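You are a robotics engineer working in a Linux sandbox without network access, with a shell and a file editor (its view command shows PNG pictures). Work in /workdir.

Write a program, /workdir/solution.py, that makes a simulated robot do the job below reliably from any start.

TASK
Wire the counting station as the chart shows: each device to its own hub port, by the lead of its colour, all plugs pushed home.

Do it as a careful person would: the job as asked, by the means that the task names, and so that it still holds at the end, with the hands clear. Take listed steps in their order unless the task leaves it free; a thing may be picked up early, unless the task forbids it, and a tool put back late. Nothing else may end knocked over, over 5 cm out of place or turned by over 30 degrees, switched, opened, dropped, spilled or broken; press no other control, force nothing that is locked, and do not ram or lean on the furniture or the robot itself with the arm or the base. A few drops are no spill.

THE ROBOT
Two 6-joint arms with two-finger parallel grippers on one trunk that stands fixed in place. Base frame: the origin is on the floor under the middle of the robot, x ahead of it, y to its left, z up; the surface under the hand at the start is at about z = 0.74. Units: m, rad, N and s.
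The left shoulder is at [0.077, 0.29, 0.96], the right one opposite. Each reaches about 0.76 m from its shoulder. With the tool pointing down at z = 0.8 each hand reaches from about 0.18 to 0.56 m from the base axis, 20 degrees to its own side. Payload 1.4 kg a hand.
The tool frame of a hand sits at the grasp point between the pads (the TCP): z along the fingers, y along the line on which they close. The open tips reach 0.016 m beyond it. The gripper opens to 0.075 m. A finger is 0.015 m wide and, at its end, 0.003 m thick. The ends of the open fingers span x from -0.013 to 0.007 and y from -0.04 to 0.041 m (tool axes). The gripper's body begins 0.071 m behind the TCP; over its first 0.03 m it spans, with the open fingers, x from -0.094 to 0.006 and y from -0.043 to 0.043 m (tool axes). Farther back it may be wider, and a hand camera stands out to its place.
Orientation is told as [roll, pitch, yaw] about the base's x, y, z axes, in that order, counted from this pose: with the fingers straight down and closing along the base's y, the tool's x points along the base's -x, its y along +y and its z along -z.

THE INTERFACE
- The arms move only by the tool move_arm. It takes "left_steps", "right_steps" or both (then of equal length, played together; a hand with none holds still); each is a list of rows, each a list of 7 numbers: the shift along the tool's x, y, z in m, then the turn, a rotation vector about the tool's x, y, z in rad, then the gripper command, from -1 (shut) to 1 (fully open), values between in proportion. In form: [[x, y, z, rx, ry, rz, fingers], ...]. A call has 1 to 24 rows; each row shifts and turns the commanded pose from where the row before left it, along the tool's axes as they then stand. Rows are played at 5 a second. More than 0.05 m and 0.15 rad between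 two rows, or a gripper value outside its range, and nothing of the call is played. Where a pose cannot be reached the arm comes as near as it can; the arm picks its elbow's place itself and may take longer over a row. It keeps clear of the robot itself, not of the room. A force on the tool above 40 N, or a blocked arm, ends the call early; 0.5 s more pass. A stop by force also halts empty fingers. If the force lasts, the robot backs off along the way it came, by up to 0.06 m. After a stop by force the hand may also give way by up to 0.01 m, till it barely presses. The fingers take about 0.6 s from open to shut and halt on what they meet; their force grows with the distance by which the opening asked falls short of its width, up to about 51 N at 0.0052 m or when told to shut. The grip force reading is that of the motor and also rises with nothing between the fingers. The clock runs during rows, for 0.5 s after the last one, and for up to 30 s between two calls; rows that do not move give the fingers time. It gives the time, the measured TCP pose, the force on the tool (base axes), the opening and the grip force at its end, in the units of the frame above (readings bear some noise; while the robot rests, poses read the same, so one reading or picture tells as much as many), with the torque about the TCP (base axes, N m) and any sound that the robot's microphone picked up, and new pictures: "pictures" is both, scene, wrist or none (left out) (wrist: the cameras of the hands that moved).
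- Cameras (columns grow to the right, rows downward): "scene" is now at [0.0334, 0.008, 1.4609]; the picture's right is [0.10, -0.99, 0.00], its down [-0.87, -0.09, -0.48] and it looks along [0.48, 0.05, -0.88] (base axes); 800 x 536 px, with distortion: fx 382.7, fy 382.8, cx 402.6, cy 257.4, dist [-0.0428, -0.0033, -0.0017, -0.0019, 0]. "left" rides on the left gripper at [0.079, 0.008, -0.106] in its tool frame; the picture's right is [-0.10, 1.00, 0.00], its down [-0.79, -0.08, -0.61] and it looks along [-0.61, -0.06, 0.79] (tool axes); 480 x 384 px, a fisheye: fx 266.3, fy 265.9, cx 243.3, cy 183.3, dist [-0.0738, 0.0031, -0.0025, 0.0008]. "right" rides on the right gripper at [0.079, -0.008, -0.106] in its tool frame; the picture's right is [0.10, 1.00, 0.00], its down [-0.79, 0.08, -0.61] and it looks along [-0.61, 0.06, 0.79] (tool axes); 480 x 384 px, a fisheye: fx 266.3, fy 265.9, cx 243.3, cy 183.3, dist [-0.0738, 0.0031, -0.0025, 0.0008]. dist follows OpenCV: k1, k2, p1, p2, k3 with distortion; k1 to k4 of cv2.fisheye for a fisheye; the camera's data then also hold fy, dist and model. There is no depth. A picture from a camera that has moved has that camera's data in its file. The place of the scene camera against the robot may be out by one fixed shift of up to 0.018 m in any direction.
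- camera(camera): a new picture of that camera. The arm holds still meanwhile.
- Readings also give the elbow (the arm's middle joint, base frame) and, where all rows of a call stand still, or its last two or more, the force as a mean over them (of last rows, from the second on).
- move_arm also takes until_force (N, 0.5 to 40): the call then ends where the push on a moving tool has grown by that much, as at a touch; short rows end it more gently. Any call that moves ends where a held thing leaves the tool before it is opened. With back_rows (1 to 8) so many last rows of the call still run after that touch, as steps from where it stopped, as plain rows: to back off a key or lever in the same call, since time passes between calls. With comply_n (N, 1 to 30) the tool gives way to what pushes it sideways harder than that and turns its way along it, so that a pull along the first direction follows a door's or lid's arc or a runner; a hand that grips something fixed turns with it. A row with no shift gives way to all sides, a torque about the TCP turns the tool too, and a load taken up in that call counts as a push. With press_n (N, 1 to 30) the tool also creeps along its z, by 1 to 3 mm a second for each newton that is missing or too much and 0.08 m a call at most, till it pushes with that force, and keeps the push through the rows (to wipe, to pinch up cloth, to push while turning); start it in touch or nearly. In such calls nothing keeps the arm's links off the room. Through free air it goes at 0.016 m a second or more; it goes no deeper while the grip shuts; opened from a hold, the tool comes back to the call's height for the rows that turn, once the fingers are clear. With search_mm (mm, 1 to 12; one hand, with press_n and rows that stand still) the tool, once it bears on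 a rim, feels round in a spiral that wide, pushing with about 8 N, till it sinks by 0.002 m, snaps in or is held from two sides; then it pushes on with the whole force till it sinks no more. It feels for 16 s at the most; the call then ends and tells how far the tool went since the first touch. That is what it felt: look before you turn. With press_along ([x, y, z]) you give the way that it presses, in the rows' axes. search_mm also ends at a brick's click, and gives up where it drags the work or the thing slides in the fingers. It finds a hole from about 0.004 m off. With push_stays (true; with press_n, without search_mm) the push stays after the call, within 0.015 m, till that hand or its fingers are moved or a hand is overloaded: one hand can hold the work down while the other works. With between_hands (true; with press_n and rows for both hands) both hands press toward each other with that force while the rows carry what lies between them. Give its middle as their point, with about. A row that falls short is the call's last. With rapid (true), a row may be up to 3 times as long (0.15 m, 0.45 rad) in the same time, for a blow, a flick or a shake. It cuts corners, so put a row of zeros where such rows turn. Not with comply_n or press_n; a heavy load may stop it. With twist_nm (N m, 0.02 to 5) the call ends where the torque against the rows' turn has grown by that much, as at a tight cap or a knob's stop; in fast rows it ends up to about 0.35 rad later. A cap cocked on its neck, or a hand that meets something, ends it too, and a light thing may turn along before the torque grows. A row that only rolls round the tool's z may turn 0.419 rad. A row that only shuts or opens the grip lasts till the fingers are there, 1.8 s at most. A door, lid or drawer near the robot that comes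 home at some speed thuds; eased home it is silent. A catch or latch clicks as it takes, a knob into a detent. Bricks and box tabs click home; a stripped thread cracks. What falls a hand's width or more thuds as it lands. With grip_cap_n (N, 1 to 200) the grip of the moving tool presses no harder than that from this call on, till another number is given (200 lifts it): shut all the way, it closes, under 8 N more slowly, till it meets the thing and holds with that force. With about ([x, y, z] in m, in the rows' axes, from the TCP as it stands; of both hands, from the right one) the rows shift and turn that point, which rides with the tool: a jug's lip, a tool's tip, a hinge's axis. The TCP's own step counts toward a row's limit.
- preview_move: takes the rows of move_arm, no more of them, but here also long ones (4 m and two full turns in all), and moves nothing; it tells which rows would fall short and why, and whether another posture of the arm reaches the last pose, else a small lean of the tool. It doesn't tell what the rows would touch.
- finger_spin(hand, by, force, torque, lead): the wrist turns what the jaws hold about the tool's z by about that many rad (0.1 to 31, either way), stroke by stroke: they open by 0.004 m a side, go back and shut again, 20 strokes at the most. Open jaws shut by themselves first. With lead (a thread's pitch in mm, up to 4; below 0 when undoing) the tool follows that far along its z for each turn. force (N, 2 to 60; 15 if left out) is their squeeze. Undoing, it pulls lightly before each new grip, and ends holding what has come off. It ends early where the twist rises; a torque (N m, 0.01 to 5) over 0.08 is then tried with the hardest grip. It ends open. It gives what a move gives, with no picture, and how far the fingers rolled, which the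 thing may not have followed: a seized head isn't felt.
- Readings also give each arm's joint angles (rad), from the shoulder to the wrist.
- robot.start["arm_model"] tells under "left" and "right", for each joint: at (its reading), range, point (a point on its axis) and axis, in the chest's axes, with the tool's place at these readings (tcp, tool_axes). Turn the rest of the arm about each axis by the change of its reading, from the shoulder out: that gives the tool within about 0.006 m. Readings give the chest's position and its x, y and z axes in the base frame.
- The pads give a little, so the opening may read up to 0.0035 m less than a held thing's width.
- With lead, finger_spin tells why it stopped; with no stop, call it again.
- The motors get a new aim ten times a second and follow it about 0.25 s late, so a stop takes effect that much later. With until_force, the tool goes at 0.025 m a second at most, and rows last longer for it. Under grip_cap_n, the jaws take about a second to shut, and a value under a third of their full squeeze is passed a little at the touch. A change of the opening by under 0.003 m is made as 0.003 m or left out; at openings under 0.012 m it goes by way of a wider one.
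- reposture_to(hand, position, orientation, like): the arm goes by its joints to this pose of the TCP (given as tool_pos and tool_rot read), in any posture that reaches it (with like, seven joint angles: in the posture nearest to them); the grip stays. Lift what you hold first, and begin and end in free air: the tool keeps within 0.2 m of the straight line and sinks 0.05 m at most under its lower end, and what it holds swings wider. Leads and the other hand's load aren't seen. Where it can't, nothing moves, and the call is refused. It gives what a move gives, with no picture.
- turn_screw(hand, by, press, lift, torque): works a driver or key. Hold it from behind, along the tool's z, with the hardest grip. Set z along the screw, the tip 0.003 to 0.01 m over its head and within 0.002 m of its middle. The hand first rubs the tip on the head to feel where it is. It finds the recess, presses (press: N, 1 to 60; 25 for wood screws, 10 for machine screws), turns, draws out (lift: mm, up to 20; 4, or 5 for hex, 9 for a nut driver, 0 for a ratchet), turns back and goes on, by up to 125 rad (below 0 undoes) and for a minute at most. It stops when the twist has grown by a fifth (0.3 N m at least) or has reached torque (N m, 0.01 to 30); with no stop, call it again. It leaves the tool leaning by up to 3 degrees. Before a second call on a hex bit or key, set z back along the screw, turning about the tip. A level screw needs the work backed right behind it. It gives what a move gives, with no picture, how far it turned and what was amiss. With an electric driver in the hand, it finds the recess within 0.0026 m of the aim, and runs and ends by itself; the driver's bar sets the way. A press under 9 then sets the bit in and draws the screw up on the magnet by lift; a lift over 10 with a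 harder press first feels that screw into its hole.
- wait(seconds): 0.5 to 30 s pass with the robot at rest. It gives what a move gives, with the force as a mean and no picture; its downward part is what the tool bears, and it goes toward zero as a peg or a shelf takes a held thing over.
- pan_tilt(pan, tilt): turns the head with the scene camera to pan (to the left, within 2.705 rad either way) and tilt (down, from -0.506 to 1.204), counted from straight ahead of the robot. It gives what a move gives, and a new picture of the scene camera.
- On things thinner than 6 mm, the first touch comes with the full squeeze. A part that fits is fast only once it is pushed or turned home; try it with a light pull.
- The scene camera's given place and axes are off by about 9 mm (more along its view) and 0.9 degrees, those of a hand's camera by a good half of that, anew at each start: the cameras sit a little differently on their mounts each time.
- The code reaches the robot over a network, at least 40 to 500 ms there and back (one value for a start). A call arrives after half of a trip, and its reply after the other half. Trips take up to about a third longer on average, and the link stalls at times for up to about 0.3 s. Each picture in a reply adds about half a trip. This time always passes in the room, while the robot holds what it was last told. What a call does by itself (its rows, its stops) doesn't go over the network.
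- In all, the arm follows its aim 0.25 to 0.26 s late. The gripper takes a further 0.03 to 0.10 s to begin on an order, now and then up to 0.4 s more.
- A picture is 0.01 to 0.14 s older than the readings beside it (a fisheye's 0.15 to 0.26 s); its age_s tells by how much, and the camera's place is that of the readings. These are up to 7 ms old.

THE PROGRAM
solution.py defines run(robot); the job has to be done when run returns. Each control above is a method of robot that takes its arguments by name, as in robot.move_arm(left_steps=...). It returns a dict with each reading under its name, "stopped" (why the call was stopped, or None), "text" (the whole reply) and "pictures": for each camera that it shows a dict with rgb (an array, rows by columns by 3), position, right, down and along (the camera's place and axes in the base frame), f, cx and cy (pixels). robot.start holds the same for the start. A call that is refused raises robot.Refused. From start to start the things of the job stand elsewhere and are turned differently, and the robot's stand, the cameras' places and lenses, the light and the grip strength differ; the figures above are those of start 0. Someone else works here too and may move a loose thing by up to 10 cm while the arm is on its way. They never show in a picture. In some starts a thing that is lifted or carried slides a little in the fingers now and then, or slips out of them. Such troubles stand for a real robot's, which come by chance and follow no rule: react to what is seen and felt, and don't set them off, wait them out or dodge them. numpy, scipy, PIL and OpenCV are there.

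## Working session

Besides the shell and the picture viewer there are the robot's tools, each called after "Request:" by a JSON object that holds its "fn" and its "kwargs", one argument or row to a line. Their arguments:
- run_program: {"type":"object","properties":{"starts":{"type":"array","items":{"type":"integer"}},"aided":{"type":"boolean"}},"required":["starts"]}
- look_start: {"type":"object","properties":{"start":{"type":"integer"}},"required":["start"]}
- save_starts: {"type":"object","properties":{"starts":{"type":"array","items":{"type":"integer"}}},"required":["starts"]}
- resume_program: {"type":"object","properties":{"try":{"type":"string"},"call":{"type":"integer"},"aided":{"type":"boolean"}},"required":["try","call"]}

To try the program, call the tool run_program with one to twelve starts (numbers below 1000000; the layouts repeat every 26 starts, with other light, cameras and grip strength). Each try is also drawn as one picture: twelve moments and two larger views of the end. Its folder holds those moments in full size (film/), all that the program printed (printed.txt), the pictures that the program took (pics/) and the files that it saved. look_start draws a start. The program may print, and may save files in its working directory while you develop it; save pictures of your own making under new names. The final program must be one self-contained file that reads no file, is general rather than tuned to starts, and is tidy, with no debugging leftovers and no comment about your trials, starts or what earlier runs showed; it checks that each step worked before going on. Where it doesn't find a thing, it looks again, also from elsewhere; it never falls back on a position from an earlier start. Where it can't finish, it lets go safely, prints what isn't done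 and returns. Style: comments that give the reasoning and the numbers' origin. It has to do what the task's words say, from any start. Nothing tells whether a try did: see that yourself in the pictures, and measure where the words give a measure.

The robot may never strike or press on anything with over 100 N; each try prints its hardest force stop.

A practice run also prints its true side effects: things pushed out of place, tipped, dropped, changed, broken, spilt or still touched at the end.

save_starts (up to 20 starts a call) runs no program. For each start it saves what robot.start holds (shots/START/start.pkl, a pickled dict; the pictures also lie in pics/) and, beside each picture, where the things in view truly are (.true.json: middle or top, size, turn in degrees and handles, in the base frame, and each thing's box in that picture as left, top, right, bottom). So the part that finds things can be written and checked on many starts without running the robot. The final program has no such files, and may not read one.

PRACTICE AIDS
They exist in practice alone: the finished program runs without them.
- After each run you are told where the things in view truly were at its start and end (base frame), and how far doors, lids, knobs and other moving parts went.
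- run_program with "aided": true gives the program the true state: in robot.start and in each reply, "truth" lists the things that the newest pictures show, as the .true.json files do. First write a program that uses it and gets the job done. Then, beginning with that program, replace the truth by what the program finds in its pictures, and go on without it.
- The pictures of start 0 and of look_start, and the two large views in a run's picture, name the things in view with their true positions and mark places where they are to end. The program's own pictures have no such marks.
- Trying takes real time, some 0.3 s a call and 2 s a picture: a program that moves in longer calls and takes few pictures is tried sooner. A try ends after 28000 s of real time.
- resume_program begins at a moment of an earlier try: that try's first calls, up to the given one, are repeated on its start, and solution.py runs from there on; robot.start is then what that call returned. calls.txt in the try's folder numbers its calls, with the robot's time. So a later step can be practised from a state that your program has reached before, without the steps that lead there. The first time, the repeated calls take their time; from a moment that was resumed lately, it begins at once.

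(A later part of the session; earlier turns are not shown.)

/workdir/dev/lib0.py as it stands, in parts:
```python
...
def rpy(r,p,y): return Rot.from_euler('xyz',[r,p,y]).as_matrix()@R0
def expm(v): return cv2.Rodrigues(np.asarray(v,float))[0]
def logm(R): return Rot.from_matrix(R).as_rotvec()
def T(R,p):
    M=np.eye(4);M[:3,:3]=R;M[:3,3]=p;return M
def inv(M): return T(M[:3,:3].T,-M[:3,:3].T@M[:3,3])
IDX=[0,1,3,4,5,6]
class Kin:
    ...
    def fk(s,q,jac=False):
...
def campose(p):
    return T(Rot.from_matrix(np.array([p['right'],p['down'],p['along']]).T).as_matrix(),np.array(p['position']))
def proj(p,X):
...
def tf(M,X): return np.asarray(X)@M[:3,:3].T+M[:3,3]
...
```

```bash
cd /workdir; python3 tmp/blobs.py runs/004_start3 | grep -E "^(20|21|48|49) "; python3 tmp/ba.py runs/004_start3 0.5 -0.01 | cut -c1-130 | awk 'NR>15 && (NR<22 || NR%3==0)'
cat > tmp/kfit.py <<'EOF'
import sys; sys.path.insert(0,'/workdir/dev')
from lib0 import *
from scipy.optimize import least_squares
np.set_printoptions(linewidth=200,suppress=True)
for run in sys.argv[1:]:
  st,log=pickle.load(open(run+'/log.pkl','rb'));P,out=pickle.load(open(run+'/ba.pkl','rb'))
  for h in ('left','right'):
    k=Kin(st,h);O=[o for o in out if o[1]==h];data=[]
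    for n,_,C,H in O:
        r=log[n];q=np.array(r[h+'_joint angles'])[IDX];A,J,W,Pt=k.fk(q,True)
        # gravity torque of unit masses at wrist and hand
        g=np.array([0,0,-1.]);hand=tf(A,[-0.035,0,-0.11])
        tau=np.array([W[i]@np.cross(hand-Pt[i],g)+(W[i]@np.cross(Pt[3]-Pt[i],g) if i<3 else 0) for i in range(6)])
        m=n-1
        while m>0 and (h+'_joint angles' not in log[m] or np.abs(np.array(log[m][h+'_joint angles'])[IDX]-q).max()<0.03): m-=1
        dq=np.sign(q-np.array(log[m][h+'_joint angles'])[IDX])
        Tl=T(rpy(*r[h+'_tool_rot']),r[h+'_tool_pos'])
        data.append((A,J,tau,dq,campose(r['pictures'][h]),C,np.linalg.cholesky(H).T,q,Tl))
    def err(x,d):
        A,J,tau,dq,Cr,C,L,q,Tl=d
        e=x[:6]+x[19:25]*tau+x[25:31]*dq
        Ct=k.fk(q+e)@inv(A)@Cr@T(expm(x[9:12]),x[6:9])
        Ct=T(expm(x[15:18]),x[12:15])@Ct
        Cm=C.copy();Cm[:3,3]=[0.46,0,0.78]+(C[:3,3]-[0.46,0,0.78])*(1+x[18])
        return Ct,Cm
    for name,sf,sb in (('offs',1e-6,1e-6),('+flex',0.5,1e-6),('+back',0.5,0.02)):
        sg=np.r_[[0.1]*6,[0.004]*3,[0.01]*3,[0.02]*3,0.03,0.03,0.03,0.05,[sf]*6,[sb]*6]
        def res(z):
            x=z*sg;o=[]
            for d in data:
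                Ct,Cm=err(x,d);E=inv(Cm)@Ct;o.append(d[6]@np.r_[E[:3,3],logm(E[:3,:3])]*0.4)
            return np.r_[np.concatenate(o),z]
        s=least_squares(res,np.zeros(len(sg)),loss='soft_l1');x=s.x*sg
        E=[]
        for d in data:
            Ct,Cm=err(x,d);tc=inv(d[4])@d[8];E.append(np.r_[((Ct@tc)[:3,3]-(Cm@tc)[:3,3])*1000,np.degrees(logm(Ct[:3,:3]@Cm[:3,:3].T))])
        print(run,h,name,'cost %.0f'%s.cost,'rms',np.sqrt(np.mean(np.square(E),0)).round(2))
        print('   off',np.degrees(x[:6]).round(1),'cam',(x[6:9]*1000).round(1),np.degrees(x[9:12]).round(1),'base',(x[12:15]*1000).round(1),np.degrees(x[15:18]).round(1),'sc',x[18].round(3),'\n   flex',np.degrees(x[19:25]).round(1),'back',np.degrees(x[25:31]).round(2))
EOF
python3 tmp/kfit.py runs/004_start0 runs/004_start3
```

```text
20 left red [ 0.5    -0.1683  0.7652] [0.     0.0452 0.0472]
20 left yellow [ 0.5    -0.0044  0.7673] [0.     0.0491 0.0511]
20 left green [0.5    0.0475 0.768 ] [0.     0.0499 0.0501]
21 left red [ 0.5    -0.158   0.7725] [0.     0.0454 0.0477]
21 left red [ 0.5    -0.0416  0.7736] [0.     0.0495 0.0506]
21 left yellow [ 0.5    -0.2989  0.7713] [0.     0.0433 0.0468]
21 left blue [0.5    0.1196 0.7757] [0.     0.0541 0.0529]
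48 right red [ 0.5    -0.0503  0.7616] [0.     0.0508 0.0517]
48 right yellow [0.5    0.0019 0.7637] [0.     0.0518 0.0523]
48 right blue [0.5    0.2477 0.7737] [0.     0.0487 0.0479]
48 right blue [0.5    0.1073 0.7682] [0.     0.0516 0.053 ]
49 right red [ 0.5    -0.074   0.7637] [0.     0.0513 0.0525]
49 right red [ 0.5    -0.1931  0.7594] [0.     0.0474 0.0497]
49 right green [0.5    0.0333 0.7691] [0.     0.0503 0.0516]
n 9395 med 0.13952378158034492 [ 0.467   0.0074 -0.0118  0.0446  0.0402  0.0411  0.7867  0.0394  0.0406] 
 [[ 0.4707  0.3279 -0.0282  0.787 ]
 [ 0.4689  0.1902 -0.0134  0.787 ]
 [ 0.4651 -0.1596 -0.0045  0.7869]
 [ 0.4644 -0.2862  0.0074  0.7866]]
2 left [0.33 0.3  0.9 ] [-0.  -0.5  0. ] tcp err [ 4.8 -0.1 17.5] rot [ 4.1 -2.6 -3.5] 0.77
6 left [0.42 0.34 0.79] [-0.  -0.5  0.1] tcp err [3.8 5.5 6.9] rot [ 1.4 -3.5 -2.1] 0.52
9 left [0.33 0.19 0.82] [ 0.  -0.4  0.6] tcp err [ 0.8 -7.7  3.9] rot [-0.7 -2.6 -2. ] 0.38
13 left [0.4  0.07 0.79] [-0.  -0.6 -0. ] tcp err [ 0.4 -8.3  4.5] rot [-0.7 -3.  -2. ] 0.36
16 left [0.42 0.07 0.79] [-0.  -0.6  0.1] tcp err [-0.6 -9.8  4.5] rot [-0.7 -2.3 -2.3] 0.32
20 left [ 0.36 -0.04  0.8 ] [ 0.  -0.5 -0.6] tcp err [ -3.1 -10.8   2.2] rot [-1.2 -3.5 -2.2] 0.34
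23 left [0.33 0.   0.8 ] [-0.  -0.5 -1.5] tcp err [ 1.8 -8.3  3.5] rot [-1.6 -3.4 -2. ] 0.25
26 left [0.33 0.1  0.8 ] [ 0.  -0.6 -0. ] tcp err [-1.5 -8.8  1.8] rot [-0.9 -3.8 -2.1] 0.68
30 right [ 0.33 -0.3   0.9 ] [ 0.  -0.5 -0. ] tcp err [ 0.1 16.3  3.7] rot [11.8 -0.3  1.6] 6.92
33 right [ 0.36 -0.32  0.8 ] [-0.  -0.6  0.6] tcp err [20.4 74.5 -8.9] rot [ 1.1 -2.   7. ] 0.58
36 right [ 0.4  -0.17  0.79] [ 0.  -0.6  0. ] tcp err [ 0.9 -8.   7.1] rot [-2.6  0.  -1.8] 0.32
41 right [ 0.4  -0.06  0.79] [ 0.  -0.6  0. ] tcp err [ 2.7 -7.8  5.9] rot [-2.6 -1.  -1.6] 0.31
44 right [ 0.42 -0.05  0.79] [ 0.  -0.6 -0.1] tcp err [ 0.6 -4.5  5.2] rot [-2.8 -0.7 -1. ] 0.29
48 right [0.36 0.04 0.8 ] [-0.  -0.5  0.6] tcp err [ 2.5 -7.2  3.3] rot [-2.7 -2.6 -1.7] 0.31
53 right [ 0.33 -0.1   0.8 ] [-0.  -0.6  0. ] tcp err [ 2.4 -7.6  5.5] rot [-2.6 -1.9 -1.6] 0.53
56 right [ 0.33 -0.1   0.8 ] [-0.  -0.6  0. ] tcp err [ 2.6 -8.2  7.2] rot [-2.5 -1.2 -1.6] 0.47
runs/004_start0 left offs cost 246 rms [0.82 1.54 1.36 0.49 0.8  0.28]
   off [1.  1.1 0.2 1.2 2.1 2.1] cam [ 3.4  3.3 -1. ] [-0.3 -0.  -0.6] base [26.1  3.9  1. ] [-0.  -1.  -0.7] sc 0.015 
   flex [-0.  0.  0.  0. -0. -0.] back [-0.  0. -0.  0.  0.  0.]
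runs/004_start0 left +flex cost 219 rms [0.7  1.62 1.19 0.53 0.7  0.27]
   off [ 1.  -1.7  1.1  1.8  2.   2.1] cam [ 3.5  3.9 -1. ] [-0.3  0.1 -0.6] base [26.4  5.  -6.6] [ 0.2 -0.9 -0.7] sc 0.01 
   flex [-0.   1.6 -0.6  2.4 -4.  -3.2] back [-0. -0. -0.  0.  0.  0.]
runs/004_start0 left +back cost 115 rms [0.53 1.17 1.09 0.5  0.73 0.24]
   off [ 0.6 -1.3  0.2  2.3  2.   1.9] cam [ 3.5  5.8 -3.7] [-0.4 -0.3 -0.6] base [ 22.6   5.6 -10. ] [ 0.2 -0.8 -0.6] sc 0.014 
   flex [-0.   1.4 -0.3 -0.3 -2.   1.5] back [-0.16 -0.03 -0.02 -0.01 -0.06 -0.01]
runs/004_start0 right offs cost 238 rms [1.14 0.84 1.05 0.13 0.41 0.17]
   off [-1.2  1.1  0.8 -3.  -0.5 -6.7] cam [ 4.7 -4.2 -7.8] [ 0.3 -0.  -0.4] base [ 3.  11.1  7.8] [ 0.2 -0.8  0.1] sc 0.02 
   flex [0. 0. 0. 0. 0. 0.] back [-0.  0. -0. -0.  0.  0.]
runs/004_start0 right +flex cost 220 rms [1.   0.83 1.09 0.11 0.44 0.18]
   off [-1.2 -0.7  1.2 -2.4 -0.5 -6.7] cam [ 4.3 -1.9 -8.3] [ 0.4 -0.  -0.4] base [ 2.6 11.9  1.4] [ 0.1 -0.6  0.1] sc 0.015 
   flex [ 0.   1.1 -0.1 -0.4 -4.4  3. ] back [-0. -0. -0. -0.  0.  0.]
runs/004_start0 right +back cost 106 rms [0.68 0.56 1.1  0.11 0.42 0.16]
   off [-1.3 -0.2  0.4 -2.5 -0.6 -6.8] cam [ 4.  -4.2 -7.5] [ 0.   0.  -0.4] base [ 0.1 11.4  4.3] [ 0.1 -0.6 -0. ] sc 0.018 
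   flex [ 0.   0.7  0.9  5.2 12.3 -3. ] back [-0.12 -0.02 -0.02 -0.01  0.01  0.03]
runs/004_start3 left offs cost 205 rms [0.8  1.27 2.35 0.69 0.65 0.32]
   off [ 0.2  0.9 -0.1 -3.6 -0.1 -2.1] cam [-0.9 -6.1  1. ] [ 0.1 -0.  -0.2] base [1.9 0.2 7.6] [ 0.1 -0.5 -0.1] sc -0.016 
   flex [ 0.  0. -0.  0.  0.  0.] back [-0. -0.  0. -0.  0.  0.]
runs/004_start3 left +flex cost 184 rms [0.9  1.24 2.17 0.66 0.63 0.31]
   off [ 0.2 -1.6  0.9 -2.8 -0.1 -2.2] cam [-0.9 -3.6  0. ] [ 0.2 -0.  -0.2] base [ 2.3  0.3 -1.2] [ 0.2 -0.3 -0.1] sc -0.022 
   flex [ 0.   1.5 -1.4 -2.6 -9.1  0.2] back [-0. -0. -0.  0.  0.  0.]
runs/004_start3 left +back cost 88 rms [0.97 0.81 2.35 0.66 0.62 0.32]
   off [ 0.1 -0.8 -0.4 -2.6 -0.1 -2. ] cam [-0.1 -3.6 -1.2] [ 0.  -0.3 -0.1] base [ 0.6  0.7 -1.5] [ 0.3 -0.3 -0. ] sc -0.018 
   flex [ 0.   0.9  0.6  0.8  2.  -0.9] back [-0.13 -0.02 -0.03 -0.04 -0.01  0.01]
runs/004_start3 right offs cost 1142 rms [ 5.16 27.32  4.24  3.6   1.16  4.84]
   off [-0.1  1.5  0.9 -1.   2.6  0.4] cam [ 1.1 -0.6 -2.7] [ 0.4 -0.7 -0.2] base [24.5  3.9  9. ] [ 0.2 -1.2  0.7] sc -0.01 
   flex [-0.  0. -0.  0. -0. -0.] back [-0.  0.  0. -0.  0.  0.]
runs/004_start3 right +flex cost 1116 rms [ 4.92 27.21  4.39  3.6   1.11  4.77]
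   off [ 0.1 -0.8  1.7 -0.2  2.2  0.2] cam [ 1.6 -1.8 -2.6] [ 0.5 -0.9 -0.2] base [18.4  1.   5.8] [ 0.1 -0.7  0.6] sc -0.012 
   flex [ -0.    1.4  -1.8   1.  -29.    0.9] back [-0.  0. -0.  0.  0.  0.]
runs/004_start3 right +back cost 1038 rms [ 5.23 27.44  4.4   3.62  1.1   4.84]
   off [-0.3  0.4  0.4  0.   2.2  0.2] cam [ 1.6  0.7 -4.7] [ 0.2 -0.6 -0.2] base [22.7  0.2  1.6] [-0.  -1.1  0.6] sc -0.014 
   flex [-0.   0.4  0.1  4.3  1.  -2. ] back [-0.16  0.03 -0.03  0.05 -0.06 -0.01]
```

```bash
cd /workdir; cat > tmp/ortho.py <<'EOF'
import sys; sys.path.insert(0,'/workdir/dev')
from lib0 import *
run='runs/004_start0'
st,log=pickle.load(open(run+'/log.pkl','rb'));P,out=pickle.load(open(run+'/ba.pkl','rb'))
sc=P[3]/0.044
def label(i):
    if i<4:
        R=expm([0,0,P[2]]);return T(R,np.array([P[0],P[1],P[6]])+R@[0,(1.5-i)*P[3],0])
    d=P[9+4*(i-4):13+4*(i-4)];return T(expm([0,0,d[2]]),[d[0],d[1],d[3]])
tiles=[]
for i in (4,5,1,6,7,3):
    L=label(i);y,z=np.meshgrid(np.arange(60,-60,-.2),np.arange(30,-50,-.2));X=tf(L,np.stack([0*y,y,z],-1)*sc/1000);ims=[]
    for n,h,C,H in out:
        p=log[n]['pictures'][h];c=(inv(L)@C)[:3,3]
        if np.linalg.norm(c)>0.26 or abs(c[1])>0.12: continue
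        u=proj(p,tf(inv(C),X)).astype(np.float32)
        ims.append(cv2.remap(p['rgb'],u[...,0],u[...,1],cv2.INTER_CUBIC))
    im=np.percentile(np.array(ims),70,axis=0).astype(np.uint8)[...,::-1].copy()
    im=np.clip(im*1.4,0,255).astype(np.uint8)
    for k in range(0,400,25): cv2.line(im,(0,k),(8,k),(0,0,255));
    for k in range(0,400,50): cv2.putText(im,str(30-k//5),(10,k+4),0,.4,(0,0,255))
    for k in range(0,600,25): cv2.line(im,(k,0),(k,8),(0,0,255))
    tiles.append(im)
    print(i,(inv(label(1))@L)[:3,3]/sc+[0,0.022,0],len(ims))
cv2.imwrite('tmp/m.png',np.vstack([np.hstack(tiles[:3]),np.hstack(tiles[3:])]))
EOF
python3 tmp/ortho.py
```

```text
4 [5.39807854e-04 3.17815114e-01 2.68630603e-04] 2
5 [0.00027564 0.18074244 0.00021895] 9
1 [0.    0.022 0.   ] 18
6 [ 4.22042920e-04 -1.64799814e-01  2.10417192e-05] 12
7 [ 9.31394372e-04 -2.89768204e-01 -2.78660894e-04] 7
3 [ 0.    -0.066  0.   ] 16
```

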